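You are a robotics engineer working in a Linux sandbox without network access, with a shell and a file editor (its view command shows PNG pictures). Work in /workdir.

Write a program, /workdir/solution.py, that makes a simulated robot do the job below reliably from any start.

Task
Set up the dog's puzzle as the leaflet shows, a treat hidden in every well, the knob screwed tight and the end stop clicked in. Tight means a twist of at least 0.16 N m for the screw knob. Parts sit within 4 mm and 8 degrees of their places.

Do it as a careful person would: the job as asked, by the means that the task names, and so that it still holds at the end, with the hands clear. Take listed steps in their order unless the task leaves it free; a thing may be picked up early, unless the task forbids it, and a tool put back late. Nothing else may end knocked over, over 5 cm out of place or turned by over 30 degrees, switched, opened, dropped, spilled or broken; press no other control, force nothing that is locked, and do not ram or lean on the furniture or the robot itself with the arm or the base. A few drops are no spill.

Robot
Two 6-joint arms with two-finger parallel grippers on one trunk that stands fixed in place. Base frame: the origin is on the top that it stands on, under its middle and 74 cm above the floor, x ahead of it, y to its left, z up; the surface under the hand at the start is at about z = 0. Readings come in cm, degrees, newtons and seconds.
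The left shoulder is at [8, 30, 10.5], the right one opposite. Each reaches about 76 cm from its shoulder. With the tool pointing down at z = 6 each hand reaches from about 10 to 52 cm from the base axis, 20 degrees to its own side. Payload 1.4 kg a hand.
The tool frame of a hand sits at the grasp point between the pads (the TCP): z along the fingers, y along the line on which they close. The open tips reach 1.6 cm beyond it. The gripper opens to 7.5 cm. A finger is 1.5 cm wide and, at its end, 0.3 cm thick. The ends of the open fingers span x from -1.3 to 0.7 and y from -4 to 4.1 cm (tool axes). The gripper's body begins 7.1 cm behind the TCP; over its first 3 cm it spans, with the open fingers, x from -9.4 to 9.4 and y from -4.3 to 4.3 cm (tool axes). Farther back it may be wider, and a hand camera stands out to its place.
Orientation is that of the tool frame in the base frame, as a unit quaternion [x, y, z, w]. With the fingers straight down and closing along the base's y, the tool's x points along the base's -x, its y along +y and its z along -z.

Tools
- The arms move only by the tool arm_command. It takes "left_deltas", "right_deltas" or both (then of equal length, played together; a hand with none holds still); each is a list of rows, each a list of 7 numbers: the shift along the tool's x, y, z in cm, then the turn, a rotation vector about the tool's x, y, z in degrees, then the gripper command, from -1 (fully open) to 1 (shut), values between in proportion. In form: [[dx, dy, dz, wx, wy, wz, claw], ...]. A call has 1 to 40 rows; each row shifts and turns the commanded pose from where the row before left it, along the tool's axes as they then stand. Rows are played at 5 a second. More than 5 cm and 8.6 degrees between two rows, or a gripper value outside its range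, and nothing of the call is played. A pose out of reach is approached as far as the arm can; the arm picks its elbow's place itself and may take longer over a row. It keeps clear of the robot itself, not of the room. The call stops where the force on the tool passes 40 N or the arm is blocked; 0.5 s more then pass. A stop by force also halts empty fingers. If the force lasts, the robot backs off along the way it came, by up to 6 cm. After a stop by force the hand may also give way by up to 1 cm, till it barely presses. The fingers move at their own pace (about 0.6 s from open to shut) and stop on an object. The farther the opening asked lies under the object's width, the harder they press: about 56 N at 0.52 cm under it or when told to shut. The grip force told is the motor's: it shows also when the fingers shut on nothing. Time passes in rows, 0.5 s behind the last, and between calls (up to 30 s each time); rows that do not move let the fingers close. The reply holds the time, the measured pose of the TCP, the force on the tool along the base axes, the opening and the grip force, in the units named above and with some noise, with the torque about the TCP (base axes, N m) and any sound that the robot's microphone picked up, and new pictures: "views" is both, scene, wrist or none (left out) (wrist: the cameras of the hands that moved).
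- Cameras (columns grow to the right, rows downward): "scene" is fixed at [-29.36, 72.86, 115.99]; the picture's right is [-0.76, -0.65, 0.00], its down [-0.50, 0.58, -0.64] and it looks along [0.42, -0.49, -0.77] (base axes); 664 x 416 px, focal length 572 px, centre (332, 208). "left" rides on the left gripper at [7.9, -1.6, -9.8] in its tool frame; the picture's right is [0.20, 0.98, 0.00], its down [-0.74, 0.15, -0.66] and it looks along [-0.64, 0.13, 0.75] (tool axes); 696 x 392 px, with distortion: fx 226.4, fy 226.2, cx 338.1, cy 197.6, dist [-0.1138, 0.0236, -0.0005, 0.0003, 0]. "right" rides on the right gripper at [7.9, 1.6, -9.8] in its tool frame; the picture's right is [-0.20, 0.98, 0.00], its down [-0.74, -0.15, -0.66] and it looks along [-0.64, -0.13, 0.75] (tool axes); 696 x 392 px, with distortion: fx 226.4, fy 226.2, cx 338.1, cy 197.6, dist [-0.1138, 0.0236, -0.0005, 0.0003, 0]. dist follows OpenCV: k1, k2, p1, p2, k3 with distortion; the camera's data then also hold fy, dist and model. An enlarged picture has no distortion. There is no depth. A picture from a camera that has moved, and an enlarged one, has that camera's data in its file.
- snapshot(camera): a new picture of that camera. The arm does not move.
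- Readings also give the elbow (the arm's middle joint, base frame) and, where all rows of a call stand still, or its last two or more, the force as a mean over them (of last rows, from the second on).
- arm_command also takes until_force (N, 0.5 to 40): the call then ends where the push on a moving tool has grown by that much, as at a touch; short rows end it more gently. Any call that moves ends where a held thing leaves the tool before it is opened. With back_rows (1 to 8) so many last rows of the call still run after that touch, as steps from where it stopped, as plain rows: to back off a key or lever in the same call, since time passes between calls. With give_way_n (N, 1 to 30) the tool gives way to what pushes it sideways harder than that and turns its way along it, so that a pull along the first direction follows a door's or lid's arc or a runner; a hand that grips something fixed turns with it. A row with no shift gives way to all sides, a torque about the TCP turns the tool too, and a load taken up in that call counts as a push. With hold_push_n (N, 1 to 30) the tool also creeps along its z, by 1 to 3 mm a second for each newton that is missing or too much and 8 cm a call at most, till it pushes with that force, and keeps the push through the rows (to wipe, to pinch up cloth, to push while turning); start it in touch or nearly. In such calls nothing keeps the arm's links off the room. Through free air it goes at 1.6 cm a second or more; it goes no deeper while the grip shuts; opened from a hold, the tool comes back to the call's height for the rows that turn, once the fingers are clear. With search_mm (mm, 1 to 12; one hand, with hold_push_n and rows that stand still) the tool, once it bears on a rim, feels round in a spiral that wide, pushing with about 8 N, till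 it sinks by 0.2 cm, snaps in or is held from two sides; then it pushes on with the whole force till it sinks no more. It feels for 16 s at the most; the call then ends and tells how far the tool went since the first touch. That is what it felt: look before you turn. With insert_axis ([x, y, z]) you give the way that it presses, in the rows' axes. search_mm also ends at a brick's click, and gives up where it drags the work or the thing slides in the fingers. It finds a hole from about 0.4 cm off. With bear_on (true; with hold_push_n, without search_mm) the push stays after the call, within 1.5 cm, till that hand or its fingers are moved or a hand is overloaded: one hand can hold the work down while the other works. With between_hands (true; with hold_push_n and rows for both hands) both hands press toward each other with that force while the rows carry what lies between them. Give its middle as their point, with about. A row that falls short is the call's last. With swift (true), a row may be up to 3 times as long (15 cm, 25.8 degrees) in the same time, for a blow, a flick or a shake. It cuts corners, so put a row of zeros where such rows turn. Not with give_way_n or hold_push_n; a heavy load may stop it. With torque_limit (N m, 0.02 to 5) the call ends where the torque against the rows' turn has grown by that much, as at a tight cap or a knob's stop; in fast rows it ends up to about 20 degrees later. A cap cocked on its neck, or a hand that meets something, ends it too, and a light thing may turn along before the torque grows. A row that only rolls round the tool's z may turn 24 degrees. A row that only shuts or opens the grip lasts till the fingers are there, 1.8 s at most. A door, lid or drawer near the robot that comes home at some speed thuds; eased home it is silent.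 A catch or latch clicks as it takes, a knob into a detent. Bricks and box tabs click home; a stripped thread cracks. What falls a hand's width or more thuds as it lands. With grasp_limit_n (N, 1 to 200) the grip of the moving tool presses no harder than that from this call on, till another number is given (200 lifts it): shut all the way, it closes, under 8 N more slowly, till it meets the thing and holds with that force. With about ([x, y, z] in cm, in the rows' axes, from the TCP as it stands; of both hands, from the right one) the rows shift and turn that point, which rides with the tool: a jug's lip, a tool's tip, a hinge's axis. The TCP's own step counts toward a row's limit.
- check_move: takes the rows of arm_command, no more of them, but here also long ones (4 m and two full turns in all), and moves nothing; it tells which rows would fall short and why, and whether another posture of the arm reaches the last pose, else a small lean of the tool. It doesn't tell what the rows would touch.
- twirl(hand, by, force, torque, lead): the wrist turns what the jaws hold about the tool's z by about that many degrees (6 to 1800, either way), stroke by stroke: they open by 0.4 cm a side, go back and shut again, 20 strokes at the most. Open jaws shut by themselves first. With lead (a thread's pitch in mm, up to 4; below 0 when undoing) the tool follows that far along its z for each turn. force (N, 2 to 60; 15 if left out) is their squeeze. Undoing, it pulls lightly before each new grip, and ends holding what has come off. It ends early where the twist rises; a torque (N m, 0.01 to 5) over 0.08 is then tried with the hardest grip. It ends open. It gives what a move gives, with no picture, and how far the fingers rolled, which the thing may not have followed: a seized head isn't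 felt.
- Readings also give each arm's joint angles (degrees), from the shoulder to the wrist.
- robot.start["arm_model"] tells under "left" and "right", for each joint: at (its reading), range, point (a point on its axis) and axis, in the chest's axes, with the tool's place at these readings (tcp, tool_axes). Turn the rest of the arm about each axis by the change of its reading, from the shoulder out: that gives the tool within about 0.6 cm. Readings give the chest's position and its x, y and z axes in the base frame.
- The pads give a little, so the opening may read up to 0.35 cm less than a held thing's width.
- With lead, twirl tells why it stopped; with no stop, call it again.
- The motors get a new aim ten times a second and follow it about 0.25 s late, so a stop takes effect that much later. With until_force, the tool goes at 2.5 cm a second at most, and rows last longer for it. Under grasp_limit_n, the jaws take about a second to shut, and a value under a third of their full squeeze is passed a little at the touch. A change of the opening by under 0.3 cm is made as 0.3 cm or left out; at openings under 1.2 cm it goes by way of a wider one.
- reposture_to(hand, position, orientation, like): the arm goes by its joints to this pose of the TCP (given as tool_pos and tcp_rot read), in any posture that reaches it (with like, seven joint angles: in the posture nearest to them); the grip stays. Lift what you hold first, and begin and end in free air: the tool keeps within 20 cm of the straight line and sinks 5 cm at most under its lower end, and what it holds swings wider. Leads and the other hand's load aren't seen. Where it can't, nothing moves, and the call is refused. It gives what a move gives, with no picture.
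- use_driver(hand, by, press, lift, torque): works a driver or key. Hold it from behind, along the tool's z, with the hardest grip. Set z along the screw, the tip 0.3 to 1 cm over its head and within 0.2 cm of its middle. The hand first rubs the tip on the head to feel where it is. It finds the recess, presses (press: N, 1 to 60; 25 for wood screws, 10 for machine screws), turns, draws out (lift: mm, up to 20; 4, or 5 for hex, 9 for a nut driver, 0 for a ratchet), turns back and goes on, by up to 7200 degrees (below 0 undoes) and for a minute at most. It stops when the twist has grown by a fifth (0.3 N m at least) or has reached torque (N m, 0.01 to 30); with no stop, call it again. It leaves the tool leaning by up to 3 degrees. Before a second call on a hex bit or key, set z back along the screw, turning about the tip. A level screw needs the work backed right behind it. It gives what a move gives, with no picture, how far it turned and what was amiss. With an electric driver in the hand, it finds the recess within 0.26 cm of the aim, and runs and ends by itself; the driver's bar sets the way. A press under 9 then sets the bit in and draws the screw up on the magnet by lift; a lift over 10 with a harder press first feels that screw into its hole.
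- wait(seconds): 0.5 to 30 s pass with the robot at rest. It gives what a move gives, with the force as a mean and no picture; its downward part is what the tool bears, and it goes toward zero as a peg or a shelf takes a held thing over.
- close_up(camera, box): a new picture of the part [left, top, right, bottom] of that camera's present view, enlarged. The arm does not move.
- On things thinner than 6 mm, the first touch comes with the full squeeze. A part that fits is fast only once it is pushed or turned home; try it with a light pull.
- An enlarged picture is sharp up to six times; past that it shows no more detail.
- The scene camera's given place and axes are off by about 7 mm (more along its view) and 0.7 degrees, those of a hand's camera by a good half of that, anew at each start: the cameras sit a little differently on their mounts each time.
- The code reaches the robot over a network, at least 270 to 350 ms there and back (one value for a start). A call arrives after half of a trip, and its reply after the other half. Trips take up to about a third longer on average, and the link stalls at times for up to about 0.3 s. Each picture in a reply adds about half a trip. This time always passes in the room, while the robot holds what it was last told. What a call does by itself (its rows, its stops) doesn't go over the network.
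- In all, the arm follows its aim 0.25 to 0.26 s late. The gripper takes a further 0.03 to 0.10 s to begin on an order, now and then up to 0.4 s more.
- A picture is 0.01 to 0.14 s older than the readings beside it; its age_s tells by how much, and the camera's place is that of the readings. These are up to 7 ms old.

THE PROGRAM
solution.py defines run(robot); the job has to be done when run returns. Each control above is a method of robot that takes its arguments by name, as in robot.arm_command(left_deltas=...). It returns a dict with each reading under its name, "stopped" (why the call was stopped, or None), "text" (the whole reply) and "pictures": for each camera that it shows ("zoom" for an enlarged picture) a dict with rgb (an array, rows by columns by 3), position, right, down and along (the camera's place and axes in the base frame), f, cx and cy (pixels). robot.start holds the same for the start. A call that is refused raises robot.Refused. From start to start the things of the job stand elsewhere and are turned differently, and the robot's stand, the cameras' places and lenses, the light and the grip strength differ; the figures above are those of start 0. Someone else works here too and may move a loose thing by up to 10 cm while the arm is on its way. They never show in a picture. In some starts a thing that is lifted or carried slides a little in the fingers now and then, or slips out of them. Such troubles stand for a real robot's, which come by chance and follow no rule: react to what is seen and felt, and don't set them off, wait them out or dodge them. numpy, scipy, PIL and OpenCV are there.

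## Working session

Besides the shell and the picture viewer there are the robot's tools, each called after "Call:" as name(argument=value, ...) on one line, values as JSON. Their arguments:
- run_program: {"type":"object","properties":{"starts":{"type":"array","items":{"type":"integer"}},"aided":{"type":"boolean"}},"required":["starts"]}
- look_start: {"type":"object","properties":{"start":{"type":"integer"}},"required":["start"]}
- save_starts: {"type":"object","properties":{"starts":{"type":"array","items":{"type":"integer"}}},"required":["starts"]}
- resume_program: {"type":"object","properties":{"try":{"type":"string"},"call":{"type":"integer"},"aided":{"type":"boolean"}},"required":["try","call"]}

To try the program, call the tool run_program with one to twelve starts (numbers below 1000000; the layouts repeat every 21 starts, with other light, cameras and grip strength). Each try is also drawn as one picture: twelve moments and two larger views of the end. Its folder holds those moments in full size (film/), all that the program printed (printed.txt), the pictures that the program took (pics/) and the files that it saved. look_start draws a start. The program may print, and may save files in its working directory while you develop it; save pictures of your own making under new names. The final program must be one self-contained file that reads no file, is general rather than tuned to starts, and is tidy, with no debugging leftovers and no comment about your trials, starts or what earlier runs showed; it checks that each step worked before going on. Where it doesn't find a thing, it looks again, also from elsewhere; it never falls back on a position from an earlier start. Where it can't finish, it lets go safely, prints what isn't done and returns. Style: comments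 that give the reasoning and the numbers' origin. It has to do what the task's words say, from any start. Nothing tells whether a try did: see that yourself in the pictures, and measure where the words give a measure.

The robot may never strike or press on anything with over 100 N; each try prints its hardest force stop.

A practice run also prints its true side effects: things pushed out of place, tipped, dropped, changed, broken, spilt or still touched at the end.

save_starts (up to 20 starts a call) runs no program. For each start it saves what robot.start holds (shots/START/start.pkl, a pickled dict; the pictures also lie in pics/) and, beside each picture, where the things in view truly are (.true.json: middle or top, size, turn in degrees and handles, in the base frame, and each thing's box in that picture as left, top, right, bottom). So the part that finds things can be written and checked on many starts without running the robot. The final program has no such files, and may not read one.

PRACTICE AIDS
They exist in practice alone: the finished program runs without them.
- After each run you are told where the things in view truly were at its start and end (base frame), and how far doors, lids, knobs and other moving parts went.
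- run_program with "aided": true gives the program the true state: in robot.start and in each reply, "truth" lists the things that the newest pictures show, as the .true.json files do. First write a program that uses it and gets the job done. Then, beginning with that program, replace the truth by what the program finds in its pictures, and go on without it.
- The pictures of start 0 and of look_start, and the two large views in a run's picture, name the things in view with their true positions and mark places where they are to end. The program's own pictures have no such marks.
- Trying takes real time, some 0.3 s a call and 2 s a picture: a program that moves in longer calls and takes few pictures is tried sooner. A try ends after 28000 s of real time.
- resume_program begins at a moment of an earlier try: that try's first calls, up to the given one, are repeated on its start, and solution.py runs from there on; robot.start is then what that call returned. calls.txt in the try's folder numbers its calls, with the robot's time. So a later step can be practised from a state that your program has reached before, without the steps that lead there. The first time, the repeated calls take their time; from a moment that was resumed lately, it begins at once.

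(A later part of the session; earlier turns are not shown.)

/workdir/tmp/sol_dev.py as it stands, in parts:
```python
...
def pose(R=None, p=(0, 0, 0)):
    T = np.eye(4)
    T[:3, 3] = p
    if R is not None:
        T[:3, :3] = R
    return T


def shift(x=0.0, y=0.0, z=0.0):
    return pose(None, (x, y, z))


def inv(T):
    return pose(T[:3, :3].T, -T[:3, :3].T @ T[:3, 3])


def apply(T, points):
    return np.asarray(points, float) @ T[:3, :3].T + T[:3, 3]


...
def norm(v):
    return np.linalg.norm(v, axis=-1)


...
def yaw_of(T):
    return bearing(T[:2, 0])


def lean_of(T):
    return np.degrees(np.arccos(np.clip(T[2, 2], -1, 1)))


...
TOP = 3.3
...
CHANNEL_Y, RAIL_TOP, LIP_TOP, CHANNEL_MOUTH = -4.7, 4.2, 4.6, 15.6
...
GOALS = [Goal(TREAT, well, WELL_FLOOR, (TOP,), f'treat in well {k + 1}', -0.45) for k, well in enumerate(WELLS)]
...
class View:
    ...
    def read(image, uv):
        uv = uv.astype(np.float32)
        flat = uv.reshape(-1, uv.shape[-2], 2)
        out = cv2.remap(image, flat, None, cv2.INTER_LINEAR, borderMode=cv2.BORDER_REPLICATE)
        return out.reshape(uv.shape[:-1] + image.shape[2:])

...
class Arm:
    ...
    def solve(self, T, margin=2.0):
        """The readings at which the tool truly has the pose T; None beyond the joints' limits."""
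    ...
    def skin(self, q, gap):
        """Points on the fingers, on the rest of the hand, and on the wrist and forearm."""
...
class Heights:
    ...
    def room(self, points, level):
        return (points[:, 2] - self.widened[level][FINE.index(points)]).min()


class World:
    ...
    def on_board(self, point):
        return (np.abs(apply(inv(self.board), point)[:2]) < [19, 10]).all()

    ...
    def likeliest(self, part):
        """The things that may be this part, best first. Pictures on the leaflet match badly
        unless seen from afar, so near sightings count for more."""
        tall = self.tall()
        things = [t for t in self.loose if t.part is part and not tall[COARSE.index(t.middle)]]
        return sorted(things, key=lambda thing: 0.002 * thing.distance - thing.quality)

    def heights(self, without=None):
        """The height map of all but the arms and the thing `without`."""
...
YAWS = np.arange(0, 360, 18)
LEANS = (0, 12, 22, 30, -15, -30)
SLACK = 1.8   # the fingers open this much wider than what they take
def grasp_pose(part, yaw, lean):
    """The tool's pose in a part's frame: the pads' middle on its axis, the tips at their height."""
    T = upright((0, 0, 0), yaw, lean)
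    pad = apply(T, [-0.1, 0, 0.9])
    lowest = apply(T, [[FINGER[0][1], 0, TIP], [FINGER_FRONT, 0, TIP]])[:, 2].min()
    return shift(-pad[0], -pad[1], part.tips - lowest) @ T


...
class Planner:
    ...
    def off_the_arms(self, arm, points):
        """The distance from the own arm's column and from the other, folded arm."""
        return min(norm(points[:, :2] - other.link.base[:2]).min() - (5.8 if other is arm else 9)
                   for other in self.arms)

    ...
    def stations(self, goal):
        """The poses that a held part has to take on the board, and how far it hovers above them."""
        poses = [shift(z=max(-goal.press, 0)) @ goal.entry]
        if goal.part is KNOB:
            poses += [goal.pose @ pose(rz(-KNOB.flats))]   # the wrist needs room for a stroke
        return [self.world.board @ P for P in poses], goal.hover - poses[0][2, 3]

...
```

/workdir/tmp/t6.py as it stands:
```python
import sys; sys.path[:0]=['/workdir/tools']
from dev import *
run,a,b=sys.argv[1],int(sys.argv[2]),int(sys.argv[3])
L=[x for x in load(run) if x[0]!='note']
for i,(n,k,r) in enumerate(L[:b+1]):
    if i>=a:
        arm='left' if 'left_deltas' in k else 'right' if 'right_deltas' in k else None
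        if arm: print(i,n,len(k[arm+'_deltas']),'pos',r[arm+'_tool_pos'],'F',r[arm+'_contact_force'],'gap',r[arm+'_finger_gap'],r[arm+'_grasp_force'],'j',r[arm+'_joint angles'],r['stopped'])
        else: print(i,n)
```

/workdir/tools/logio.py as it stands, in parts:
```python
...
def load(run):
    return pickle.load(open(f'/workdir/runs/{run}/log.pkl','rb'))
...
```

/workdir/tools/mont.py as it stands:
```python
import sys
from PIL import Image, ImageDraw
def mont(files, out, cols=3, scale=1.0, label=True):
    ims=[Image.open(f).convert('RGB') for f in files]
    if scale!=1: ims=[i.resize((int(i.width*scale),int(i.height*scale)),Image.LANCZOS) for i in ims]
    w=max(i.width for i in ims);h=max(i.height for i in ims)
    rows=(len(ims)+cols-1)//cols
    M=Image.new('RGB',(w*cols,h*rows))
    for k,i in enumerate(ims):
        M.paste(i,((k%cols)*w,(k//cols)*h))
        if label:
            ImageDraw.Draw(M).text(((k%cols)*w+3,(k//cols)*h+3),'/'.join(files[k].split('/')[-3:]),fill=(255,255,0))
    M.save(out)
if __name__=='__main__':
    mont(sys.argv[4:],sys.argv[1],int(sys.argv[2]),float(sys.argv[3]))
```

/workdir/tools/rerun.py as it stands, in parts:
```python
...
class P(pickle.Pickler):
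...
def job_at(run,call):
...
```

```bash
cd /workdir && sed -n 180,212p runs/015_start13/dbg.txt | cut -c1-200; echo; sed -n 140,162p runs/015_start4/dbg.txt | cut -c1-200; echo; sed -n 232,252p runs/015_start7/dbg.txt | cut -c1-200; echo; sed -n 222,244p runs/015_start9/dbg.txt | cut -c1-200
```

```text
[145 360]   plan treat [ 22.6 -48.1   0.4] tilt 0 ('right', 'cost 0.7 lean -0') None
[146 363]     align [0.04 0.04 0.03]
[148 368]     grip (0, 4) gap 1.85 force 7.2
[151 375]     update 243/253 surprise 0.6 [-0.01  0.01  0.01  0.02 -0.02 -0.07]
[152 375]     update 81/81 surprise 1.8 [-0.    0.    0.01  0.03 -0.02 -0.08]
[152 375]     measure #18 treat 73/84 step [ 0.29 -0.1  -0.27 -0.26 -2.15 -0.04] z 5.30 vs truth (array([-0.08,  0.05, -0.32]), 0.2, 0)
[152 375]     blend [ 0.12 -0.06 -0.02 -0.06 -0.42 -0.  ] surprise 10.8
[153 378]     align [-0.02 -0.02  0.03]
[154 380]     sink to 2.40 got 2.57 off [0.08 0.03] F [ 0. -1.  2.] gap 1.85
[154 380]     RIM treat 3.3 missed 0 IN [-0.03  0.08]
[155 382]     sink to 1.70 got 1.81 off [-0.01 -0.01] F [ 0. -1.  1.] gap 1.85
[155 382]     release at [3.   5.23 1.81] [ 0. -1.  1.]
[157 384]     grip (2.35,) gap 2.34 force 0.0
[159 386]     update 237/256 surprise 3.0 [ 0.01 -0.05  0.03 -0.03 -0.    0.02]
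[160 386]     see_board None
[160 386]     measure #19 treat 66/73 step [ 0.17 -0.12 -0.1   0.17 -0.08 -0.31] z 1.15 vs truth (array([-0.19, -0.27, -0.08]), -0.9, 0)
[160 386]     blend [ 0.19 -0.12 -0.06  0.12 -0.06 -0.31] surprise 0.8
[160 386]     SEAT treat in well 6 66/73 [0.19 0.12 0.06 0.12 0.06 0.31] filled 0.5189371 disc 0.39 of 48
[160 386]     shows_seated True
[160 386] GOAL treat in well 7
[160 386]   plan treat [40.4 19.6  0. ] tilt 0 None None
[160 386] SETBACK no hand can take it to its place
[160 386]   recover right 2.34 None
[162 392]     grip (3.5,) gap 3.56 force 0.1
[163 393]   plan treat [ 20.5 -33.3   0.4] tilt 0 None None
[163 393] SETBACK no hand can take it to its place
[163 393]   recover right 3.56 None
[165 396]     grip (4.5600000000000005,) gap 4.55 force 0.0
[166 397]   plan treat [ 15.  -34.1   0.4] tilt 0 None None
[166 397] SETBACK no hand can take it to its place
[166 397]   recover right 4.55 None
[168 400]     grip (5.55,) gap 5.54 force 0.0
[169 401]   viewpoint [ 15.  -34.1] right

[107 297]     sink to 2.40 got 2.47 off [-0.02  0.05] F [ 0. -1.  1.] gap 1.85
[107 297]     RIM treat 3.3 missed 0 IN [-0.05 -0.02]
[108 298]     sink to 1.70 got 1.70 off [-0.01  0.02] F [1. 0. 3.] gap 1.85
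[108 298]     release at [ 3.95 -4.72  1.7 ] [1. 0. 3.]
[110 300]     SAID {'stopped': 'stopped in row 2 (right hand): the force on the tool passed its limit at 40 N (the readings are from after the stop); the commanded pose is now the measured one', 'stop
[111 302]     grip (2.35,) gap 2.35 force 0.0
[113 303]     update 251/283 surprise 0.6 [ 0.   -0.02 -0.01 -0.04  0.   -0.03]
[114 303]     see_board None
[114 303]     measure #13 treat 48/75 step [ 0.27 -0.14 -0.04  0.48  2.09 -1.29] z 1.21 vs truth (array([-1.11, -0.01, -0.02]), -1.3, 0)
[114 303]     blend [ 0.27 -0.15 -0.04  0.29  1.31 -1.36] surprise 2.4
[114 303]     SEAT treat in well 4 48/75 [0.27 0.15 0.04 0.29 1.31 1.36] filled 0.2735685 disc 0.21 of 50
[114 303]     shows_seated True
[114 303] GOAL treat in well 5
[114 303]   plan treat [ 16.3 -55.2   0.4] tilt 0 ('left', 'cost inf lean 0') None
[114 303] SETBACK no hand can take it to its place
[114 303]   recover right 2.35 None
[116 309]     grip (3.5,) gap 3.44 force 0.1
[117 310]   plan treat [ 21.9 -55.3   0.4] tilt 0 ('left', 'cost inf lean 0') None
[117 310] SETBACK no hand can take it to its place
[117 310]   recover right 3.44 None
[119 313]     grip (4.4399999999999995,) gap 4.45 force 0.0
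[120 314]   plan treat [ 16.4 -60.3   0.4] tilt 0 ('left', 'cost inf lean 0') None
[120 314] SETBACK no hand can take it to its place

[193 471]     RIM treat 3.3 missed 0 IN [ 0.   -0.04]
[194 473]     sink to 1.70 got 1.69 off [ 0.03 -0.01] F [0. 1. 2.] gap 1.85
[194 473]     release at [15.61  5.21  1.69] [0. 1. 2.]
[196 476]     grip (2.35,) gap 2.35 force 0.1
[198 477]     update 161/179 surprise 3.2 [ 0.04 -0.02  0.02 -0.06  0.02 -0.05]
[199 477]     see_board None
[199 477]     measure #25 treat 75/82 step [ 0.22 -0.01 -0.17  0.92  0.3  -0.1 ] z 1.08 vs truth (array([-0.83, -0.12, -0.15]), -0.4, 0)
[199 477]     blend [ 0.25 -0.02 -0.08  0.63  0.17 -0.09] surprise 1.5
[199 477]     SEAT treat in well 8 75/82 [0.25 0.02 0.08 0.63 0.17 0.09] filled 0.64420676 disc 0.41 of 42
[199 477]     shows_seated True
[199 477] GOAL red stopper
[199 477]   plan red stopper [ 47.6 -47.2   0. ] tilt 0 ('left', 'cost inf lean 0') None
[199 477] SETBACK no hand can take it to its place
[199 477]   recover right 2.35 None
[201 483]     grip (3.5,) gap 3.45 force 0.0
[202 484]   viewpoint [ 47.6  -47.21] right
[204 491]     see_board None
[204 491]   plan red stopper [ 47.5 -47.1   0. ] tilt 0 ('left', 'cost inf lean 0') None
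[204 491] SETBACK no hand can take it to its place
[204 491]   recover right 3.45 None
[206 495]     grip (4.45,) gap 4.46 force 0.2

[184 442]     sink to 2.40 got 2.51 off [ 0.03 -0.01] F [1. 1. 1.] gap 1.85
[184 442]     RIM treat 3.3 missed 0 IN [0.01 0.03]
[185 443]     sink to 1.70 got 1.76 off [ 0.06 -0.04] F [-0.  0.  2.] gap 1.85
[185 443]     release at [9.35 5.27 1.76] [-0.  0.  2.]
[187 446]     grip (2.35,) gap 2.35 force 0.0
[189 447]     update 181/203 surprise 2.4 [-0.02 -0.02  0.03 -0.03  0.   -0.05]
[190 447]     see_board None
[190 447]     measure #23 treat 89/100 step [-0.02  0.07 -0.18 -0.43  0.05  0.29] z 1.07 vs truth (array([ 0.75,  0.51, -0.16]), 1.9, 0)
[190 447]     blend [-0.07  0.06 -0.09 -0.28  0.05  0.28] surprise 0.8
[190 447]     SEAT treat in well 7 89/100 [0.07 0.06 0.09 0.28 0.05 0.28] filled 0.5221567 disc 0.39 of 49
[190 447]     shows_seated True
[190 447] GOAL treat in well 8
[190 447]   plan treat [29.1  0.4  0.4] tilt 0 None None
[190 447] SETBACK no hand can take it to its place
[190 447]   recover left 2.35 None
[192 453]     grip (3.5,) gap 3.56 force 0.0
[193 455]   viewpoint [29.09  0.43] left
[195 458]     update 108/112 surprise 2.1 [-0.05 -0.04  0.   -0.05  0.01  0.07]
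[195 458]   plan treat [29.1  0.4  0.4] tilt 0 None None
[195 458] SETBACK no hand can take it to its place
[195 458]   recover left 3.56 None
[197 463]     grip (4.5600000000000005,) gap 4.55 force 0.0
[198 464]   viewpoint [29.08  0.37] left
```

```bash
cd /workdir && cat > tmp/why.py <<'E'
import sys; sys.path.insert(0,'/workdir/tools')
from rerun import *
import collections
def why(pl,arm,T,gap,heights,rise,spare=3):
    q=arm.solve(T,spare)
    if q is None: return 'reach'
    if arm.solve(shift(z=rise)@T,spare) is None: return 'reach_high'
    tips,body,links=arm.skin(q,gap)
    d=pl.off_the_arms(arm,np.vstack([tips,body]))
    if d<0.3*spare+.5: return 'column'
    if tips[:, 2].min() < TOP and pl.world.on_board(T[:3, 3]): tips[:, 2] = np.maximum(tips[:, 2], LIP_TOP)
    if heights.room(tips,0)<=-.05: return 'tips'
    if heights.room(body,1)<=.8: return 'body'
    if heights.room(links,1)<=.8: return 'links'
    return 'ok'
def table(pl,part,P,heights,rise=None):
    gap, rise = (part.width + 0.8, rise) if rise else (part.width + SLACK, part.height - part.tips + 1.8)
    for arm in pl.arms:
        c=collections.Counter(why(pl,arm,P@grasp_pose(part,y,l),gap,heights,rise) for l in LEANS for y in YAWS if y%(part.flats or 1)==0)
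        print('     ',arm.name,dict(c))
def hmap(w,out,without=None):
    h=w.heights(without).widened[0]
    im = cv2.applyColorMap(np.clip(np.sqrt(h) * 70, 0, 255).astype(np.uint8), cv2.COLORMAP_JET)
    im[cv2.resize((~w.bare).astype(np.uint8), h.shape[::-1], interpolation=0) * (h == 0) > 0] = 90
    cv2.imwrite(out,im[::-1,::-1])
if __name__=='__main__':
  for run,call in (('015_start13',160),('015_start4',114),('015_start7',199),('015_start9',190)):
    job=job_at(run,call); w=job.world; pl=job.planner
    goal=next(g for g in GOALS if g not in job.done)
    if run: 
        job.done[goal]=w.placed[-1]; goal=next(g for g in GOALS if g not in job.done)
    print('==',run,goal.name,'board',w.calibration.x[:3])
    poses,rise=pl.stations(goal); print('  place',poses[0][:3,3]); table(pl,goal.part,poses[0],w.heights(),rise)
    for t in w.likeliest(goal.part):
        print('  thing',t.pose[:3,3],round(yaw_of(t.pose)),'q%.2f d%.0f'%(t.quality,t.distance)); table(pl,goal.part,t.pose,w.heights(t))
    hmap(w,'/workdir/tmp/m_%s.png'%run)
E
python3 tmp/why.py; python3 tools/mont.py tmp/a.png 2 1 tmp/m_015_start13.png tmp/m_015_start4.png tmp/m_015_start7.png tmp/m_015_start9.png
```

```text
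== 015_start13 treat in well 8 board [ 22.858  -1.796 -84.623]
  place [ 29.497 -16.84    1.7  ]
      left {'reach': 10, 'ok': 2}
      right {'ok': 10, 'reach': 2}
  thing [ 20.491 -33.252   0.4  ] 24 q0.69 d22
      left {'reach': 12}
      right {'column': 6, 'reach': 4, 'tips': 2}
  thing [ 14.998 -34.101   0.4  ] 0 q0.67 d20
      left {'reach': 12}
      right {'column': 8, 'reach': 4}
  thing [40.432 19.573  0.   ] 72 q0.55 d99
      left {'tips': 12}
      right {'reach': 12}
== 015_start4 treat in well 6 board [ 21.26  -20.328 -88.997]
  place [ 26.512 -23.236   1.7  ]
      left {'reach': 11, 'ok': 1}
      right {'ok': 11, 'reach': 1}
  thing [ 21.893 -55.312   0.4  ] 0 q0.73 d18
      left {'reach': 12}
      right {'ok': 9, 'reach': 3}
  thing [ 16.363 -60.337   0.4  ] 168 q0.71 d19
      left {'reach': 12}
      right {'ok': 9, 'reach': 3}
  thing [ 21.958 -60.271   0.4  ] 0 q0.69 d21
      left {'reach': 12}
      right {'ok': 9, 'reach': 3}
  thing [48.743 10.266  0.   ] 60 q0.63 d72
      left {'tips': 10, 'reach_high': 1, 'reach': 1}
      right {'reach': 11, 'tips': 1}
  thing [46.783 12.577  0.   ] 24 q0.55 d73
      left {'tips': 4, 'reach': 8}
      right {'reach': 11, 'reach_high': 1}
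  thing [ 16.331 -55.245   0.4  ] 0 q0.55 d99
      left {'reach': 12}
      right {'ok': 10, 'reach': 2}
== 015_start7 green stopper board [ 24.452 -11.254 -87.305]
  place [ 30.084 -20.299   2.7  ]
      left {'reach': 115, 'ok': 4, 'reach_high': 1}
      right {'ok': 75, 'reach': 43, 'reach_high': 2}
  thing [ 28.39  -52.141  -0.   ] 0 q0.96 d28
      left {'reach': 120}
      right {'ok': 73, 'reach': 45, 'reach_high': 2}
  thing [ 32.915 -43.366   0.   ] 0 q0.95 d25
      left {'reach': 120}
      right {'ok': 74, 'reach': 44, 'reach_high': 2}
== 015_start9 red stopper board [ 29.139  25.528 -85.347]
  place [34.565 22.96   2.7  ]
      left {'ok': 69, 'reach': 47, 'reach_high': 4}
      right {'reach': 120}
  thing [47.426 -4.668  0.   ] 0 q0.96 d22
      left {'reach': 105, 'reach_high': 6, 'ok': 9}
      right {'reach': 84, 'reach_high': 11, 'ok': 25}
```

```bash
cd /workdir && python3 - <<'E'
s=open('tmp/why.py').read()
s=s.replace("""    if run: 
        job.done[goal]=w.placed[-1]; goal=next(g for g in GOALS if g not in job.done)
""","")
open('tmp/why.py','w').write(s)
E
python3 tmp/why.py; python3 tools/mont.py tmp/a.png 2 1 tmp/m_015_start13.png tmp/m_015_start4.png tmp/m_015_start7.png tmp/m_015_start9.png; grep -n "SAID" runs/015_start4/dbg.txt | cut -c1-700; python3 tmp/t6.py 015_start4 105 113
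```

```text
== 015_start13 treat in well 7 board [ 22.858  -1.796 -84.623]
  place [ 28.907 -10.568   1.7  ]
      left {'reach': 9, 'ok': 3}
      right {'reach': 4, 'ok': 7, 'reach_high': 1}
  thing [ 20.491 -33.252   0.4  ] 24 q0.69 d22
      left {'reach': 12}
      right {'column': 6, 'reach': 4, 'tips': 2}
  thing [ 14.998 -34.101   0.4  ] 0 q0.67 d20
      left {'reach': 12}
      right {'column': 8, 'reach': 4}
  thing [40.432 19.573  0.   ] 72 q0.55 d99
      left {'tips': 12}
      right {'reach': 12}
== 015_start4 treat in well 5 board [ 21.26  -20.328 -88.997]
  place [ 16.727 -29.859   1.7  ]
      left {'reach': 12}
      right {'column': 10, 'reach': 2}
  thing [ 21.893 -55.312   0.4  ] 0 q0.73 d18
      left {'reach': 12}
      right {'ok': 9, 'reach': 3}
  thing [ 16.363 -60.337   0.4  ] 168 q0.71 d19
      left {'reach': 12}
      right {'ok': 9, 'reach': 3}
  thing [ 21.958 -60.271   0.4  ] 0 q0.69 d21
      left {'reach': 12}
      right {'ok': 9, 'reach': 3}
  thing [48.743 10.266  0.   ] 60 q0.63 d72
      left {'tips': 10, 'reach_high': 1, 'reach': 1}
      right {'reach': 11, 'tips': 1}
  thing [46.783 12.577  0.   ] 24 q0.55 d73
      left {'tips': 4, 'reach': 8}
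      right {'reach': 11, 'reach_high': 1}
  thing [ 16.331 -55.245   0.4  ] 0 q0.55 d99
      left {'reach': 12}
      right {'ok': 10, 'reach': 2}
== 015_start7 red stopper board [ 24.452 -11.254 -87.305]
  place [ 29.788 -14.006   2.7  ]
      left {'reach': 95, 'reach_high': 7, 'tips': 18}
      right {'reach': 46, 'tips': 73, 'reach_high': 1}
  thing [ 47.604 -47.206   0.   ] 0 q0.55 d99
      left {'reach': 120}
      right {'reach_high': 9, 'ok': 50, 'reach': 60, 'body': 1}
== 015_start9 treat in well 8 board [ 29.139  25.528 -85.347]
  place [35.587 10.401  1.7  ]
      left {'ok': 6, 'reach': 6}
      right {'reach': 9, 'reach_high': 1, 'ok': 2}
  thing [29.087  0.43   0.4  ] 0 q0.55 d99
      left {'tips': 6, 'reach': 6}
      right {'tips': 6, 'reach': 5, 'reach_high': 1}
144:[110 300]     SAID {'stopped': 'stopped in row 2 (right hand): the force on the tool passed its limit at 40 N (the readings are from after the stop); the commanded pose is now the measured one', 'stopped in row 2 (right hand)': 'the force on the tool passed its limit at 40 N (the readings are from after the stop); the commanded pose is now the measured one'} 
105 arm_command 2 pos [17.42, -23.71, 5.69] F [-0.9, -0.3, 2.0] gap 1.85 5.8 j [43.7, -28.0, 0.0, 140.9, 64.9, 89.9, -49.7] None
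106 arm_command 2 pos [17.41, -23.63, 5.85] F [-1.7, 0.1, -2.9] gap 1.85 5.6 j [43.7, -28.7, 0.0, 140.8, 64.9, 89.8, -49.2] None
107 arm_command 6 pos [17.34, -23.59, 4.61] F [0.1, -1.2, 0.9] gap 1.85 5.6 j [44.0, -27.7, 0.0, 143.2, 62.0, 89.8, -48.9] None
108 arm_command 4 pos [17.33, -23.59, 3.83] F [1.4, 0.3, 3.2] gap 1.85 5.4 j [43.9, -27.3, 0.0, 144.8, 59.9, 89.8, -48.9] None
109 arm_command 2 pos [17.33, -23.6, 3.83] F [0.2, -0.1, 3.4] gap 1.85 5.2 j [43.9, -27.3, 0.0, 144.8, 59.9, 89.8, -48.9] None
110 arm_command 2 pos [17.44, -23.68, 3.87] F [0.4, 1.1, 0.4] gap 2.35 0.1 j [44.0, -27.0, 0.0, 144.6, 59.9, 90.3, -48.5] stopped in row 2 (right hand): the force on the tool passed its limit at 40 N (the readings are from after the stop); the commanded pose is now the measured one
111 arm_command 2 pos [17.44, -23.67, 3.87] F [0.0, 0.8, 0.0] gap 2.35 0.0 j [44.0, -27.0, 0.0, 144.6, 59.9, 90.3, -48.5] None
112 arm_command 4 pos [17.39, -23.61, 7.52] F [0.5, -0.8, -2.4] gap 2.35 0.0 j [44.3, -29.2, 0.0, 137.2, 69.0, 90.3, -48.6] None
113 snapshot
```

View /workdir/tmp/a.png

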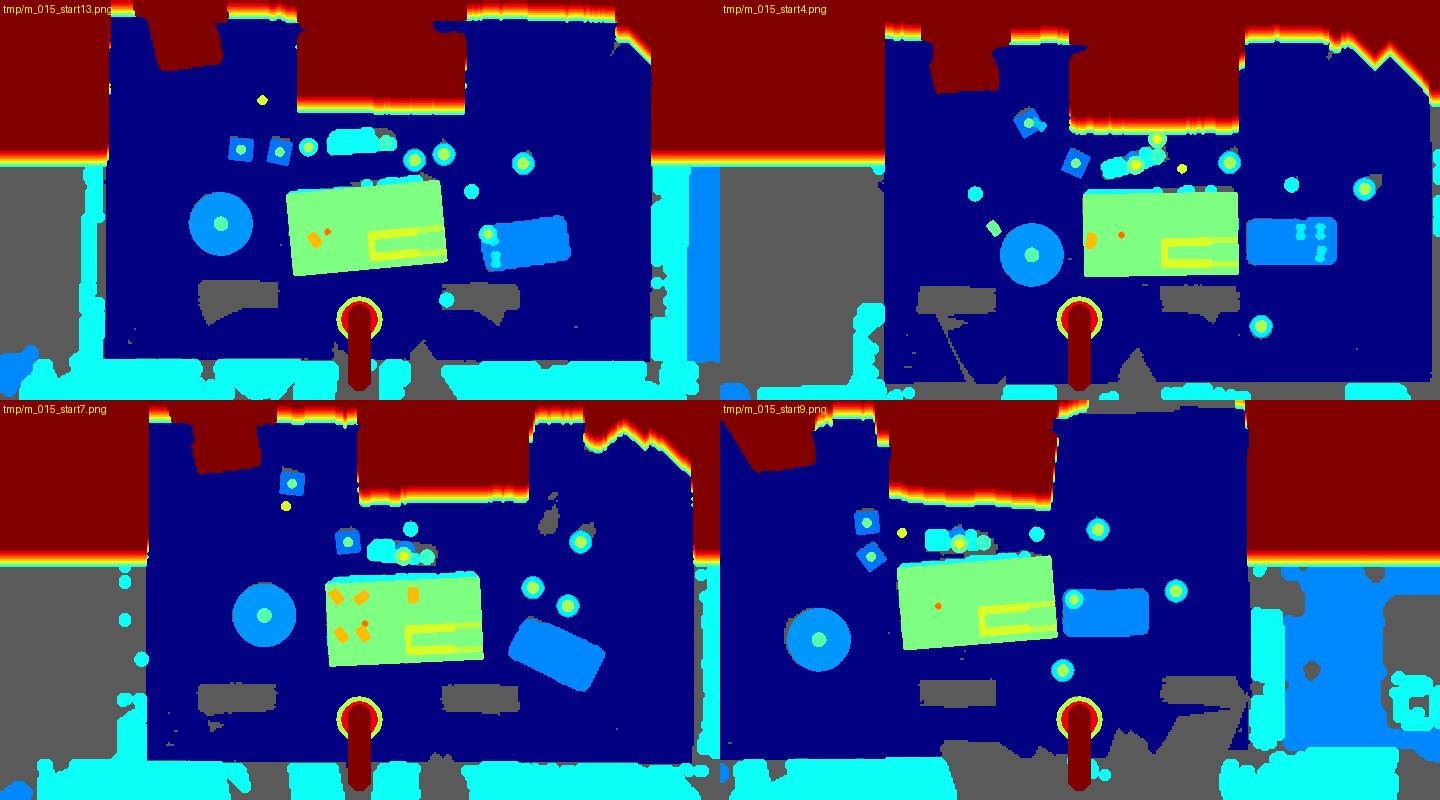

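```bash
cd /workdir && cat > tmp/t14.py <<'E'
from why import *
for run,call in (('015_start13',160),('015_start4',114),('015_start7',199),('015_start9',190)):
    job=job_at(run,call); w=job.world; pl=job.planner
    L=load(run); truth={}
    for n,k,r in L[:call+40]:
        if r and r.get('truth'):
            for t in r['truth']:
                if 'centre' in t: truth[t['name']]=t
    print('==',run, list(truth)[:30])
    for t in sorted(w.loose,key=lambda t:t.part.name):
        c=[u for u in truth.values() if t.part.name in u['name']]
        d=min([norm(t.middle-u['centre']) for u in c] or [99])
        if d>2 or t.fallen: print('  ',t.part.name,t.pose[:3,3].round(1),'lean %.0f q%.2f d%.0f'%(lean_of(t.pose),t.quality,t.distance),'off %.1f'%d,'board',apply(inv(w.board),t.middle).round(1))
E
cd tmp && python3 t14.py; cd ..; cat src/c_vision.py
```

```text
== 015_start13 ['dog puzzle board', 'bone shaped treat', 'red stopper', 'yellow stopper', 'blue slide', 'orange slide', 'spacer ring', 'puzzle disc', 'locking peg', 'green stopper']
   end stop [-1.6 73.2  0. ] lean 0 q0.58 d36 off 99.0 board [-77.  -17.3   2. ]
   end stop [-3.2 72.2  3.6] lean 120 q0.60 d37 off 99.0 board [-76.1 -20.8   2.7]
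   end stop [ 21.3 -32.1   0. ] lean 0 q0.76 d20 off 99.0 board [30.1 -4.4  2. ]
   end stop [43.1 12.7 -0. ] lean 0 q0.88 d46 off 99.0 board [-12.5  21.5   2. ]
   screw knob [  4.9 -21.8   0. ] lean 0 q0.89 d64 off 99.0 board [ 18.2 -19.8   1. ]
   screw knob [19.4 11.9  4.8] lean 90 q0.78 d42 off 99.0 board [-13.1  -1.7   4.8]
   screw knob [ 32. -28.   0.] lean 0 q0.95 d30 off 99.0 board [27.   6.6  1. ]
   treat [40.4 19.6  0. ] lean 0 q0.55 d99 off 26.7 board [-19.6  19.5   0.7]
   treat [ 15.  -34.1   0.4] lean 0 q0.67 d20 off 32.8 board [ 31.4 -10.9   1.1]
   treat [ 20.5 -33.3   0.4] lean 0 q0.69 d22 off 30.1 board [31.1 -5.3  1.1]
== 015_start4 ['dog puzzle board', 'bone shaped treat', 'red stopper', 'green stopper', 'yellow stopper', 'blue slide', 'orange slide', 'spacer ring', 'puzzle disc', 'locking peg']
   end stop [ 45.1 -19.5   1. ] lean 0 q0.66 d58 off 99.0 board [-0.4 23.8  2.9]
   end stop [ 38.6 -14.1   1. ] lean 0 q0.89 d24 off 99.0 board [-6.  17.4  2.9]
   screw knob [42.4 -3.4  1.5] lean 90 q0.60 d40 off 99.0 board [-16.4  22.4   1.5]
   screw knob [ 28.9 -68.8   1.5] lean 90 q0.59 d39 off 99.0 board [47.6  6.8  1.5]
   screw knob [-11.7 -70.9   1.5] lean 90 q0.61 d38 off 99.0 board [ 49.  -33.6   1.5]
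   screw knob [31.4 26.1  0. ] lean 0 q0.67 d49 off 99.0 board [-46.2  10.9   1. ]
   screw knob [22.2 22.1  1.5] lean 90 q0.78 d40 off 99.0 board [-41.6   2.2   1.5]
   screw knob [ 33.6 -53.    0. ] lean 0 q0.91 d25 off 99.0 board [32.9 11.8  1. ]
   screw knob [19.8 -2.   4.8] lean 90 q0.72 d40 off 99.0 board [-17.4  -1.3   4.8]
   treat [46.8 12.6  0. ] lean 0 q0.55 d73 off 76.6 board [-32.5  26.1   0.7]
   treat [48.7 10.3  0. ] lean 0 q0.63 d72 off 75.0 board [-30.1  28.    0.7]
   treat [ 16.3 -55.2   0.4] lean 0 q0.55 d99 off 8.0 board [34.8 -5.5  1.1]
   treat [ 16.4 -60.3   0.4] lean 0 q0.71 d19 off 6.3 board [39.9 -5.6  1.1]
   treat [ 21.9 -55.3   0.4] lean 0 q0.73 d18 off 4.9 board [35.   0.   1.1]
== 015_start7 ['dog puzzle board', 'bone shaped treat', 'red stopper', 'green stopper', 'yellow stopper', 'blue slide', 'orange slide', 'spacer ring', 'puzzle disc', 'locking peg', 'screw knob', 'end stop']
   green stopper [ 32.9 -43.4   0. ] lean 0 q0.95 d25 off 9.2 board [32.5  6.9  1.9]
   screw knob [53.9 34.6  1.5] lean 90 q0.57 d40 off 46.7 board [-43.7  30.8   1.5]
   screw knob [15.  54.4  0. ] lean 0 q0.62 d26 off 74.9 board [-66.1  -6.3   1. ]
   screw knob [20.6  5.3  4.8] lean 90 q0.67 d38 off 32.4 board [-15.9  -2.6   4.8]
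   screw knob [20.8 -0.2  4.8] lean 90 q0.67 d38 off 29.6 board [-10.4  -2.6   4.8]
   screw knob [30.1  6.5  4.8] lean 90 q0.65 d38 off 25.8 board [-16.7   7.    4.8]
   screw knob [31.2  0.   4.8] lean 90 q0.68 d38 off 21.9 board [-10.3   6.5   4.8]
   screw knob [ 31.1 -12.6   4.8] lean 90 q0.68 d28 off 17.7 board [2.7 6.5 4.8]
   spacer ring [-10.3  25.8   2. ] lean 0 q0.56 d64 off 66.9 board [-38.7 -33.    2.3]
== 015_start9 ['dog puzzle board', 'bone shaped treat', 'red stopper', 'green stopper', 'yellow stopper', 'blue slide', 'orange slide', 'spacer ring', 'puzzle disc']
   end stop [ 65.9 -41.8   0. ] lean 0 q0.57 d53 off 99.0 board [70.1 31.2  2. ]
   end stop [30.   1.4  0. ] lean 0 q0.69 d19 off 99.0 board [24.2 -1.1  2. ]
   end stop [43.9 30.   0.9] lean 0 q0.81 d20 off 99.0 board [-3.3 15.1  2.9]
   end stop [25.5  3.2  3.6] lean 120 q0.59 d31 off 99.0 board [23.3 -6.5  2.7]
   locking peg [46.7 44.3  0. ] lean 0 q0.91 d31 off 99.0 board [-17.3  19.    2.3]
   screw knob [ 31.2 -43.3   0. ] lean 0 q0.62 d26 off 99.0 board [68.8 -3.5  1. ]
   screw knob [ 9.4 35.7  0. ] lean 0 q0.59 d60 off 99.0 board [-11.7 -18.9   1. ]
   screw knob [28.4 62.1  1.5] lean 90 q0.55 d38 off 99.0 board [-35.8   2.9   1.5]
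   screw knob [46.3 10.6  0. ] lean 0 q0.95 d24 off 99.0 board [16.2 15.9  1. ]
   spacer ring [  4.2 -79.3   2. ] lean 0 q0.57 d42 off 109.8 board [102.5 -33.4   2.2]
   treat [29.1  0.4  0.4] lean 0 q0.55 d99 off 16.7 board [25.  -2.1  1.1]

# ---------------------------------------------------------------------------
# Seeing: colours, outlines, and fitting a shape's pose to a picture's edges.
# ---------------------------------------------------------------------------

# Each colour as log(R/G), log(B/G) and log(G), all relative to the table top,
# which takes out a camera's gain and cast; then how far it scatters along its
# hue's ray, across it and in brightness.
COLOURS = {
    'table': (0.00, 0.00, -0.05, 0.07, 0.07, 0.30),
    'white': (0.16, -0.13, 0.30, 0.07, 0.06, 0.20),
    'black': (0.10, -0.07, -1.30, 0.12, 0.10, 0.35),
    'wood': (0.32, -0.39, 0.00, 0.10, 0.06, 0.45),
    'shade': (0.43, -0.53, -0.75, 0.08, 0.06, 0.35),
    'treat': (0.60, -0.68, -0.45, 0.11, 0.06, 0.40),
    'orange': (0.78, -1.07, -0.35, 0.20, 0.08, 0.45),
    'yellow': (0.36, -1.20, 0.00, 0.28, 0.08, 0.45),
    'red': (1.08, -0.18, -0.85, 0.22, 0.09, 0.50),
    'green': (-0.55, -0.55, -0.30, 0.18, 0.08, 0.45),
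    'teal': (-0.68, -0.11, -0.20, 0.20, 0.07, 0.45),
    'blue': (-0.41, 0.43, -0.60, 0.13, 0.08, 0.45),
    'purple': (0.44, 0.57, -0.90, 0.16, 0.09, 0.50),
}


class View:
    """A picture with its camera. `told` is the camera's pose as the robot gives it, `pose` the
    best estimate; `blocked` are the pieces (camera frame) of the hand that stand in the way."""

    def __init__(self, picture, white=None):
        self.rgb = picture['rgb'].astype(np.float32)
        self.size = np.array(self.rgb.shape[1::-1])
        self.focal = np.array([picture['f'], picture.get('fy', picture['f'])])
        self.centre = np.array([picture['cx'], picture['cy']]) - 0.5
        self.dist = np.array(picture.get('dist', np.zeros(5)), float)
        axes = np.array([picture['right'], picture['down'], picture['along']], float).T
        self.told = pose(Rotation.from_matrix(axes).as_matrix(), picture['position'])
        self.pose = self.told
        self.white = white
        self.zoom = self.focal[0] / 226
        self.arm = None
        self.blocked = []
        self.sunk = None   # tells which points (base frame) the board hides

    def pixels(self, P):
        """Pixels of points in the camera's frame; far outside for points behind it."""
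        z = np.maximum(P[..., 2], 1e-3)
        x, y = np.clip(P[..., 0] / z, -9, 9), np.clip(P[..., 1] / z, -9, 9)
        k1, k2, p1, p2, _ = self.dist
        r = x * x + y * y
        gain = 1 + r * (k1 + r * k2)
        xy = np.stack([x * gain + 2 * p1 * x * y + p2 * (r + 2 * x * x),
                       y * gain + 2 * p2 * x * y + p1 * (r + 2 * y * y)], -1)
        return xy * self.focal + self.centre

    def project(self, P):
        return self.pixels(apply(inv(self.pose), P))

    def rays(self, uv):
        """Directions in the camera's frame, with z = 1."""
        uv = np.asarray(uv, float)
        ray = np.concatenate([(uv - self.centre) / self.focal, np.ones(uv.shape[:-1] + (1,))], -1)
        for _ in range(25 if self.dist.any() else 0):
            ray[..., :2] += 0.8 * (uv - self.pixels(ray)) / self.focal
        return ray

    def at_height(self, uv, z):
        d = self.rays(uv) @ self.pose[:3, :3].T
        return self.pose[:3, 3] + d * ((z - self.pose[2, 3]) / np.minimum(d[..., 2:], -1e-3))

    def shows(self, uv, margin=3):
        return ((uv >= margin) & (uv <= self.size - 1 - margin)).all(-1)

    @staticmethod
    def read(image, uv):
        uv = uv.astype(np.float32)
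        flat = uv.reshape(-1, uv.shape[-2], 2)
        out = cv2.remap(image, flat, None, cv2.INTER_LINEAR, borderMode=cv2.BORDER_REPLICATE)
        return out.reshape(uv.shape[:-1] + image.shape[2:])

    def table_colour(self):
        """The bluish half of the brighter pixels where the table should be."""
        x, y = np.meshgrid(np.arange(0, 55.0), np.arange(-60, 60.0))
        uv = self.project(np.c_[x.ravel(), y.ravel(), np.zeros(x.size)])
        uv = uv[self.shows(uv)].astype(int)
        rgb = self.rgb[uv[:, 1], uv[:, 0]] + 4
        rgb = rgb[rgb[:, 1] > np.percentile(rgb[:, 1], 30)]
        blueness = rgb[:, 2] / rgb[:, 0]
        return np.median(rgb[blueness >= np.percentile(blueness, 55)], 0)

    @cached_property
    def hues(self):
        """The three planes in which COLOURS are given."""
        white = self.table_colour() if self.white is None else self.white
        log = np.log((cv2.GaussianBlur(self.rgb, (0, 0), 0.7) + 4) / white.astype(np.float32))
        return np.dstack([log[..., 0] - log[..., 1], log[..., 2] - log[..., 1], log[..., 1]])

    @cached_property
    def maps(self):
        """How well each pixel goes with each colour (0 to 1); 'dark' is falling log brightness."""
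        a, b, g = np.moveaxis(self.hues, -1, 0)
        scores = []
        for ca, cb, cg, along, across, bright in COLOURS.values():
            ua, ub = map(float, unit(np.array([ca + 1e-6, cb])))
            d = ((((a - ca) * ua + (b - cb) * ub) / along) ** 2
                 + (((a - ca) * ub - (b - cb) * ua) / across) ** 2 + ((g - cg) / bright) ** 2)
            scores.append((1 + d / 8) ** -4)
        total = sum(scores) + 1e-5
        maps = {name: score / total for name, score in zip(COLOURS, scores)}
        maps['wood'] += maps.pop('shade')
        maps['bright'] = 1.5 * g + 0.5 * (a + b)
        maps['dark'] = -maps['bright']
        return maps

    @cached_property
    def free(self):
        """The pixels that the hand leaves free, worked out for every third one."""
        grid = np.stack(np.meshgrid(*(np.arange(1.0, n, 3) for n in self.size)), -1)
        hidden = covered(self.rays(grid.reshape(-1, 2)), self.blocked, 0.015).reshape(grid.shape[:2])
        return cv2.resize(hidden.astype(np.uint8), tuple(self.size), interpolation=cv2.INTER_NEAREST) == 0

    def sees(self, P, margin=3):
        """Which of these points (base frame) are in the picture and not behind the hand."""
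        uv = self.project(P)
        u, v = np.moveaxis(np.clip(uv, 0, self.size - 1).astype(int), -1, 0)
        return self.shows(uv, margin) & self.free[v, u]


def flat(P):
    return P[:, :2] / np.maximum(P[:, 2:], 0.05)


def hull(P):
    """Indices of the corners that outline a convex piece (camera frame), anticlockwise."""
    return cv2.convexHull(flat(P).astype(np.float32), returnPoints=False).ravel()


def covered(points, pieces, margin=0.0):
    """Which points appear within the outline of one of the pieces (all in the camera's frame)."""
    xy, out = flat(points), np.zeros(len(points), bool)
    for piece in pieces:
        if piece[:, 2].max() < 0.5:
            continue
        corners = flat(piece)[hull(piece)]
        if len(corners) > 2:
            along = unit(np.roll(corners, -1, 0) - corners)
            normal = np.c_[along[:, 1], -along[:, 0]]
            out |= ((xy @ normal.T - (corners * normal).sum(1)).max(1) < margin)
    return out


class Edges:
    """Samples on a shape's edges: each has a point, a direction along the edge, one that
    leads out of its colour, and that colour's name. A wall mirrors the ground and may lose its
    colour, so at the edges of a wall any step in the picture counts."""

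    def __init__(self, point=(), along=(), out=(), colour=(), wall=False):
        self.point, self.along, self.out = (np.reshape(a, (-1, 3)) for a in (point, along, out))
        self.colour = np.broadcast_to(np.asarray(colour, 'U8'), len(self.point))
        self.wall = np.broadcast_to(wall, len(self.point))

    def __add__(self, other):
        return Edges(*(np.concatenate([a, b]) for a, b in zip(vars(self).values(), vars(other).values())))

    def __getitem__(self, keep):
        return Edges(*(a[keep] for a in vars(self).values()))

    def __len__(self):
        return len(self.point)


def circle_edges(radius, z, centre, colour, n=40):
    out = ring(1.0, 0.0, n=n)
    return Edges(ring(radius, z, centre, n), np.cross([0, 0, 1.0], out), out, colour)


def line_edges(a, b, out, colour, step=0.6):
    a, b = np.array(a, float), np.array(b, float)
    n = max(int(norm(b - a) / step), 1)
    points = a + (b - a) * ((np.arange(n) + 0.5) / n)[:, None]
    return Edges(points, np.tile(unit(b - a), (n, 1)), np.tile(out, (n, 1)), colour)


def outline(pieces, T, colour, step=0.2):
    """The silhouette of a solid made of convex pieces, with T its pose in the camera's frame."""
    seen = [apply(T, piece) for piece in pieces]
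    eye = inv(T)[:3, 3]
    edges = Edges()
    for i, piece in enumerate(pieces):
        corners = piece[hull(seen[i])]
        sides = np.roll(corners, -1, 0) - corners
        ends = np.cumsum(norm(sides))
        s = np.arange(step / 2, ends[-1], step)
        k = np.searchsorted(ends, s)
        along = unit(sides[k])
        points = corners[k] + sides[k] - along * (ends[k] - s)[:, None]
        found = Edges(points, along, unit(np.cross(along, points - eye)), colour)
        edges = edges + found[~covered(apply(T, points), seen[:i] + seen[i + 1:], 0.002)]
    return edges


def edge_pixels(view, edges, T):
    """Where the samples fall in the picture, and the edges' outward normals there."""
    uv = view.pixels(apply(T, edges.point))
    along = unit(view.pixels(apply(T, edges.point + 0.01 * edges.along)) - uv)
    normal = np.c_[along[:, 1], -along[:, 0]]
    out = view.pixels(apply(T, edges.point + 0.01 * edges.out)) - uv
    return uv, normal * np.where((out * normal).sum(1) < 0, -1, 1)[:, None]


def find_edges(view, edges, uv, normal, reach):
    """How far along each normal the edge really lies (pixels), and whether there is one.

    The colour map says which edge it is; the peak of the plain RGB gradient beside it says
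    where, since a threshold on blurred colours would lie off the true edge."""
    t = np.arange(-reach - 4, reach + 4.1, 0.5)
    line = uv[:, None] + normal[:, None] * t[None, :, None]
    side = np.c_[normal[:, 1], -normal[:, 0]][:, None]
    rgb = sum(view.read(view.rgb, line + k * side) for k in (-1, 0, 1)) / 3
    slope, drop = np.zeros((2, *line.shape[:2]))
    slope[:, 2:-2] = norm(rgb[:, 4:] - rgb[:, :-4] + rgb[:, 3:-1] - rgb[:, 1:-3])
    for name in np.unique(edges.colour):
        member = view.read(view.maps[name], line[edges.colour == name])
        drop[edges.colour == name, 6:-6] = np.minimum(member[:, :-12] - member[:, 12:], 1)
    drop[edges.wall] = 0.7 + 0.3 * drop[edges.wall]
    peak = (slope >= np.roll(slope, 1, 1)) & (slope > np.roll(slope, -1, 1))
    peak &= (drop > 0.25) & (slope > 8) & (np.abs(t) <= reach)
    score = peak * drop * np.sqrt(slope) * np.exp(-0.7 * (t / reach) ** 2)
    k, rows = np.clip(score.argmax(1), 1, len(t) - 2), np.arange(len(uv))
    a, b, c = slope[rows, k - 1], slope[rows, k], slope[rows, k + 1]
    offset = t[k] + 0.25 * (a - c) / np.minimum(a - 2 * b + c, -1e-6)
    good = score[rows, k] > 0
    return np.where(good, offset, 0.0), good


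def pixel_jacobian(view, points, normal, T):
    """How the samples move along their normals with a small step of the shape."""
    P = apply(T, points)
    uv = view.pixels(P)
    g = np.stack([((view.pixels(P + 1e-3 * T[:3, i]) - uv) * normal).sum(1) for i in range(3)], 1) * 1e3
    return np.c_[g, np.radians(np.cross(points, g))]


@dataclass
class Fit:
    """A shape's pose in the camera's frame."""

    T: np.ndarray
    information: np.ndarray = None  # what the picture alone knows of it, in the shape's frame
    count: int = 0                  # edge samples that the picture bears out
    share: float = 0.0              # their share of
    expected: int = 0               # those that should show


def coarse_pose(view, edges_of, T, prior):
    """Search the prior's range for the pose whose edges part the colours best: ever narrower
    rounds of random poses, each drawn round the best of the round before."""
    rng = np.random.default_rng(0)
    mean, cov, precision = np.zeros(6), prior * 1.5, np.linalg.inv(prior)
    for width, count in ((5, 2500), (4, 800), (3, 500), (2, 400)):
        at = T @ from_step(mean)
        edges = edges_of(at)
        edges = edges[view.shows(view.pixels(apply(at, edges.point)), -20)]
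        edges = edges[rng.permutation(len(edges))[:200]]
        if len(edges) < 8:
            break
        normal = edge_pixels(view, edges, at)[1] * width * view.zoom ** 0.5
        steps = rng.multivariate_normal(mean, cov, count)
        R = Rotation.from_rotvec(steps[:, 3:], degrees=True).as_matrix()
        uv = view.pixels(apply(T, edges.point @ R.transpose(0, 2, 1) + steps[:, None, :3]))
        def step_in(image, k):
            return view.read(image, uv[:, k] - normal[k]) - view.read(image, uv[:, k] + normal[k])

        drop = np.zeros(uv.shape[:2], np.float32)
        for name in np.unique(edges.colour):
            drop[:, edges.colour == name] = step_in(view.maps[name], edges.colour == name)
        if edges.wall.any():
            drop[:, edges.wall] = 0.8 * np.tanh(norm(step_in(view.rgb, edges.wall)) / 30)
        score = (np.clip(drop, -0.5, 1) * view.shows(uv, 0)).mean(1)
        score -= 0.002 * ((steps @ precision) * steps).sum(1)
        best = steps[np.argsort(-score)[:20]]
        mean = best[0]
        cov = 0.5 * np.cov(best.T) + 0.03 * cov
    return T @ from_step(mean)


def fit_pose(view, edges_of, T0, prior, T=None, reaches=(8, 5, 3, 2)):
    """Robust least squares on the edges, held to T0 by the covariance `prior`."""
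    T = T0 if T is None else T
    precision = np.linalg.inv(prior)
    fit = Fit(T)
    for reach in reaches:
        edges = edges_of(T)
        edges = edges[view.shows(view.pixels(apply(T, edges.point)), 5)]
        if len(edges) < 8:
            return Fit(T)
        uv, normal = edge_pixels(view, edges, T)
        offset, good = find_edges(view, edges, uv, normal, reach)
        target = uv + normal * offset[:, None]
        # Neighbouring samples share their errors, so together they count as 40 of 0.5 px.
        worth = min(1.0, 40 / len(edges)) / 0.5 ** 2
        for _ in range(4):
            miss = ((target - view.pixels(apply(T, edges.point))) * normal).sum(1)
            weight = worth * good / (1 + (miss / (0.3 * reach)) ** 2) ** 2
            J = pixel_jacobian(view, edges.point, normal, T)
            information = J.T @ (J * weight[:, None])
            pull = J.T @ (weight * miss) - precision @ to_step(inv(T0) @ T)
            T = T @ from_step(np.linalg.solve(information + precision, pull))
        near = good & (np.abs(miss) < view.zoom ** 0.5)
        fit = Fit(T, information, int(near.sum()), float(near.mean()), len(edges))
    return fit


def part_edges(view, part, T, gap=None):
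    """The edges of a part that the hand doesn't hide; `gap` is the opening that holds it."""
    # The table is black, too, in deep shade; it is still brighter than a black part.
    edges = outline(part.pieces, T, 'dark' if part.colour == 'black' else part.colour, part.radius / 16)
    eye = inv(T)[:3, 3]
    if part.face and eye[2] > part.height:
        # The walls under its main face that are turned to the camera have an upper edge too.
        faces = [piece[np.isclose(piece[:, 2], part.face)] for piece in part.pieces
                 if np.isclose(piece[:, 2].max(), part.face)]
        taller = [apply(T, piece) for piece in part.pieces if piece[:, 2].max() > part.face + 0.01]
        crease = outline(faces, T, part.colour, part.radius / 16)
        edges += crease[(crease.out[:, 2] < 0) & ~covered(apply(T, crease.point), taller, 0.01)]
        edges.wall = (edges.point[:, 2] < part.face + 0.01) & (edges.out[:, 2] < 0.02)
        # The two edges of a wall that shows less than 6 pixels high can't be told apart.
        high = -edges.out[:, 2] * min(part.face, 1.0) * view.focal[0] / norm(eye)
        edges = edges[~(edges.wall & (high > 1.5) & (high < 6))]
    for radius, z, centre in part.holes if eye[2] > part.height else ():
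        # Over a hole's near rim one sees what lies beneath, under its far rim its darker wall.
        rim = circle_edges(radius, z, centre, part.colour, int(20 * radius) + 12)
        rim.out = -rim.out
        through = (((eye - rim.point) * rim.out).sum(1) < 0) & (radius > z)
        rim.colour = np.where(through, part.colour, 'bright')
        taller = [apply(T, piece) for piece in part.pieces if piece[:, 2].max() > z]
        edges = edges + rim[~covered(apply(T, rim.point), taller, 0.01)]
    P = apply(T, edges.point)
    hidden = covered(P, view.blocked, 0.008)
    if gap is not None and part.colour != 'black':
        # What is held shows in front of a finger where the ray passes between the two.
        camera, held = view.mount[:3, 3], apply(view.mount, P)
        at_front = np.clip((camera[0] - FINGER_FRONT) / (camera[0] - held[:, 0]), 0, 1)
        passing = camera[1] + (held[:, 1] - camera[1]) * at_front
        hidden &= np.maximum(np.abs(passing), np.abs(held[:, 1])) > gap / 2 - 0.1
    if view.sunk:
        hidden |= view.sunk(apply(view.pose, P))
    return edges[~hidden]


def sketch(view, part, T, window):
    """A part's silhouette in a window of the picture."""
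    rows, columns = window
    mask = np.zeros((rows.stop - rows.start, columns.stop - columns.start), np.uint8)
    shapes = [(piece, 1) for piece in part.pieces]
    shapes += [(ring(0.85 * radius, z, centre, 16), 0) for radius, z, centre in part.holes if radius > z]
    for corners, value in shapes:
        uv = np.clip(view.pixels(apply(T, corners)) - [columns.start, rows.start], -2000, 2000)
        cv2.fillConvexPoly(mask, cv2.convexHull((uv * 8).astype(np.int32)), value, shift=3)
    return mask > 0


def window_round(view, uv, pad):
    low = np.clip(uv.min(0) - pad, 0, view.size - 1).astype(int)
    high = np.clip(uv.max(0) + pad, low + 1, view.size).astype(int)
    return slice(low[1], high[1]), slice(low[0], high[0])


def filled(view, part, P):
    """How much of a part's silhouette at the pose P has its colour; None if too little shows."""
    if view.sees(apply(P, part.corners)).mean() < 0.6:
        return None
    window = window_round(view, view.project(apply(P, part.corners)), 2)
    drawn = sketch(view, part, inv(view.pose) @ P, window) & view.free[window]
    return view.maps[part.colour][window][drawn].mean() if drawn.any() else None


def grown(view, core, window):
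    """Blur mixes a thing's rim into other colours. This is its blob out to where the mix is even,
    and the band round it."""
    rgb = view.rgb[window]
    near, far = (cv2.dilate(core.astype(np.uint8), np.ones((n, n), np.uint8)) > 0 for n in (5, 11))
    inner, outer = (cv2.GaussianBlur(rgb * m, (0, 0), 2.5) / (cv2.GaussianBlur(m, (0, 0), 2.5)[..., None] + 1e-6)
                    for m in (core[..., None].astype(np.float32), (~near)[..., None].astype(np.float32)))
    free = view.free[window]
    return (core | near & (norm(rgb - inner) < norm(rgb - outer))) & free, far & ~near & free


def match_blob(view, part, blob, window, P):
    """Shift a part over the table till its silhouette lies on a blob; its pose and the overlap."""
    corner = np.array([window[1].start, window[0].start])
    middle = apply(P, part.corners.mean(0))[2]
    want = view.at_height(np.argwhere(blob).mean(0)[::-1] + corner, middle)
    for last in (False, False, True):
        whole = sketch(view, part, inv(view.pose) @ P, window)
        drawn = whole & view.free[window]
        if not drawn.any():
            return P, 0.0
        if not last:
            P = shift(*want - view.at_height(np.argwhere(drawn).mean(0)[::-1] + corner, middle)) @ P
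    showing = view.sees(apply(P, part.corners), 0).mean()
    return P, (drawn & blob).sum() / (drawn | blob).sum() * min(1.0, 0.3 + showing)


def measure(view, part, P, prior, gap=None):
    """Fit a part that lies near the pose P (base frame)."""
    edges_of = partial(part_edges, view, part, gap=gap)
    T = inv(view.pose) @ P
    # A wide search can mistake one rim for another, so narrow ones have their say first.
    fit = Fit(T)
    for width in (0.1, 0.35, 1.0):
        start = coarse_pose(view, edges_of, T, prior * width ** 2)
        fit = max(fit, fit_pose(view, edges_of, T, prior, start, (6, 4, 3, 2)), key=lambda f: f.count * f.share)
        if fit.share > 0.88:
            break
    if fit.count:
        # Its distance is judged by its size, which is known to about 1 %.
        eye = inv(fit.T)[:3, 3]
        doubt = spread(0.01, 0.01, 0.01, 1, 1, 0.3)
        doubt[:3, :3] += np.outer(eye, eye) * 0.01 ** 2
        fit.information = np.linalg.solve(np.eye(6) + fit.information @ doubt, fit.information)
    return fit


def blend(view, fit, P, prior):
    """The likeliest pose given a fit and the belief (P, prior), and how far the two disagree,
    as a squared Mahalanobis distance."""
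    miss = to_step(inv(P) @ view.pose @ fit.T)
    pull = np.linalg.solve(np.eye(6) + fit.information @ prior, fit.information @ miss)
    return P @ from_step(prior @ pull), miss @ pull
```

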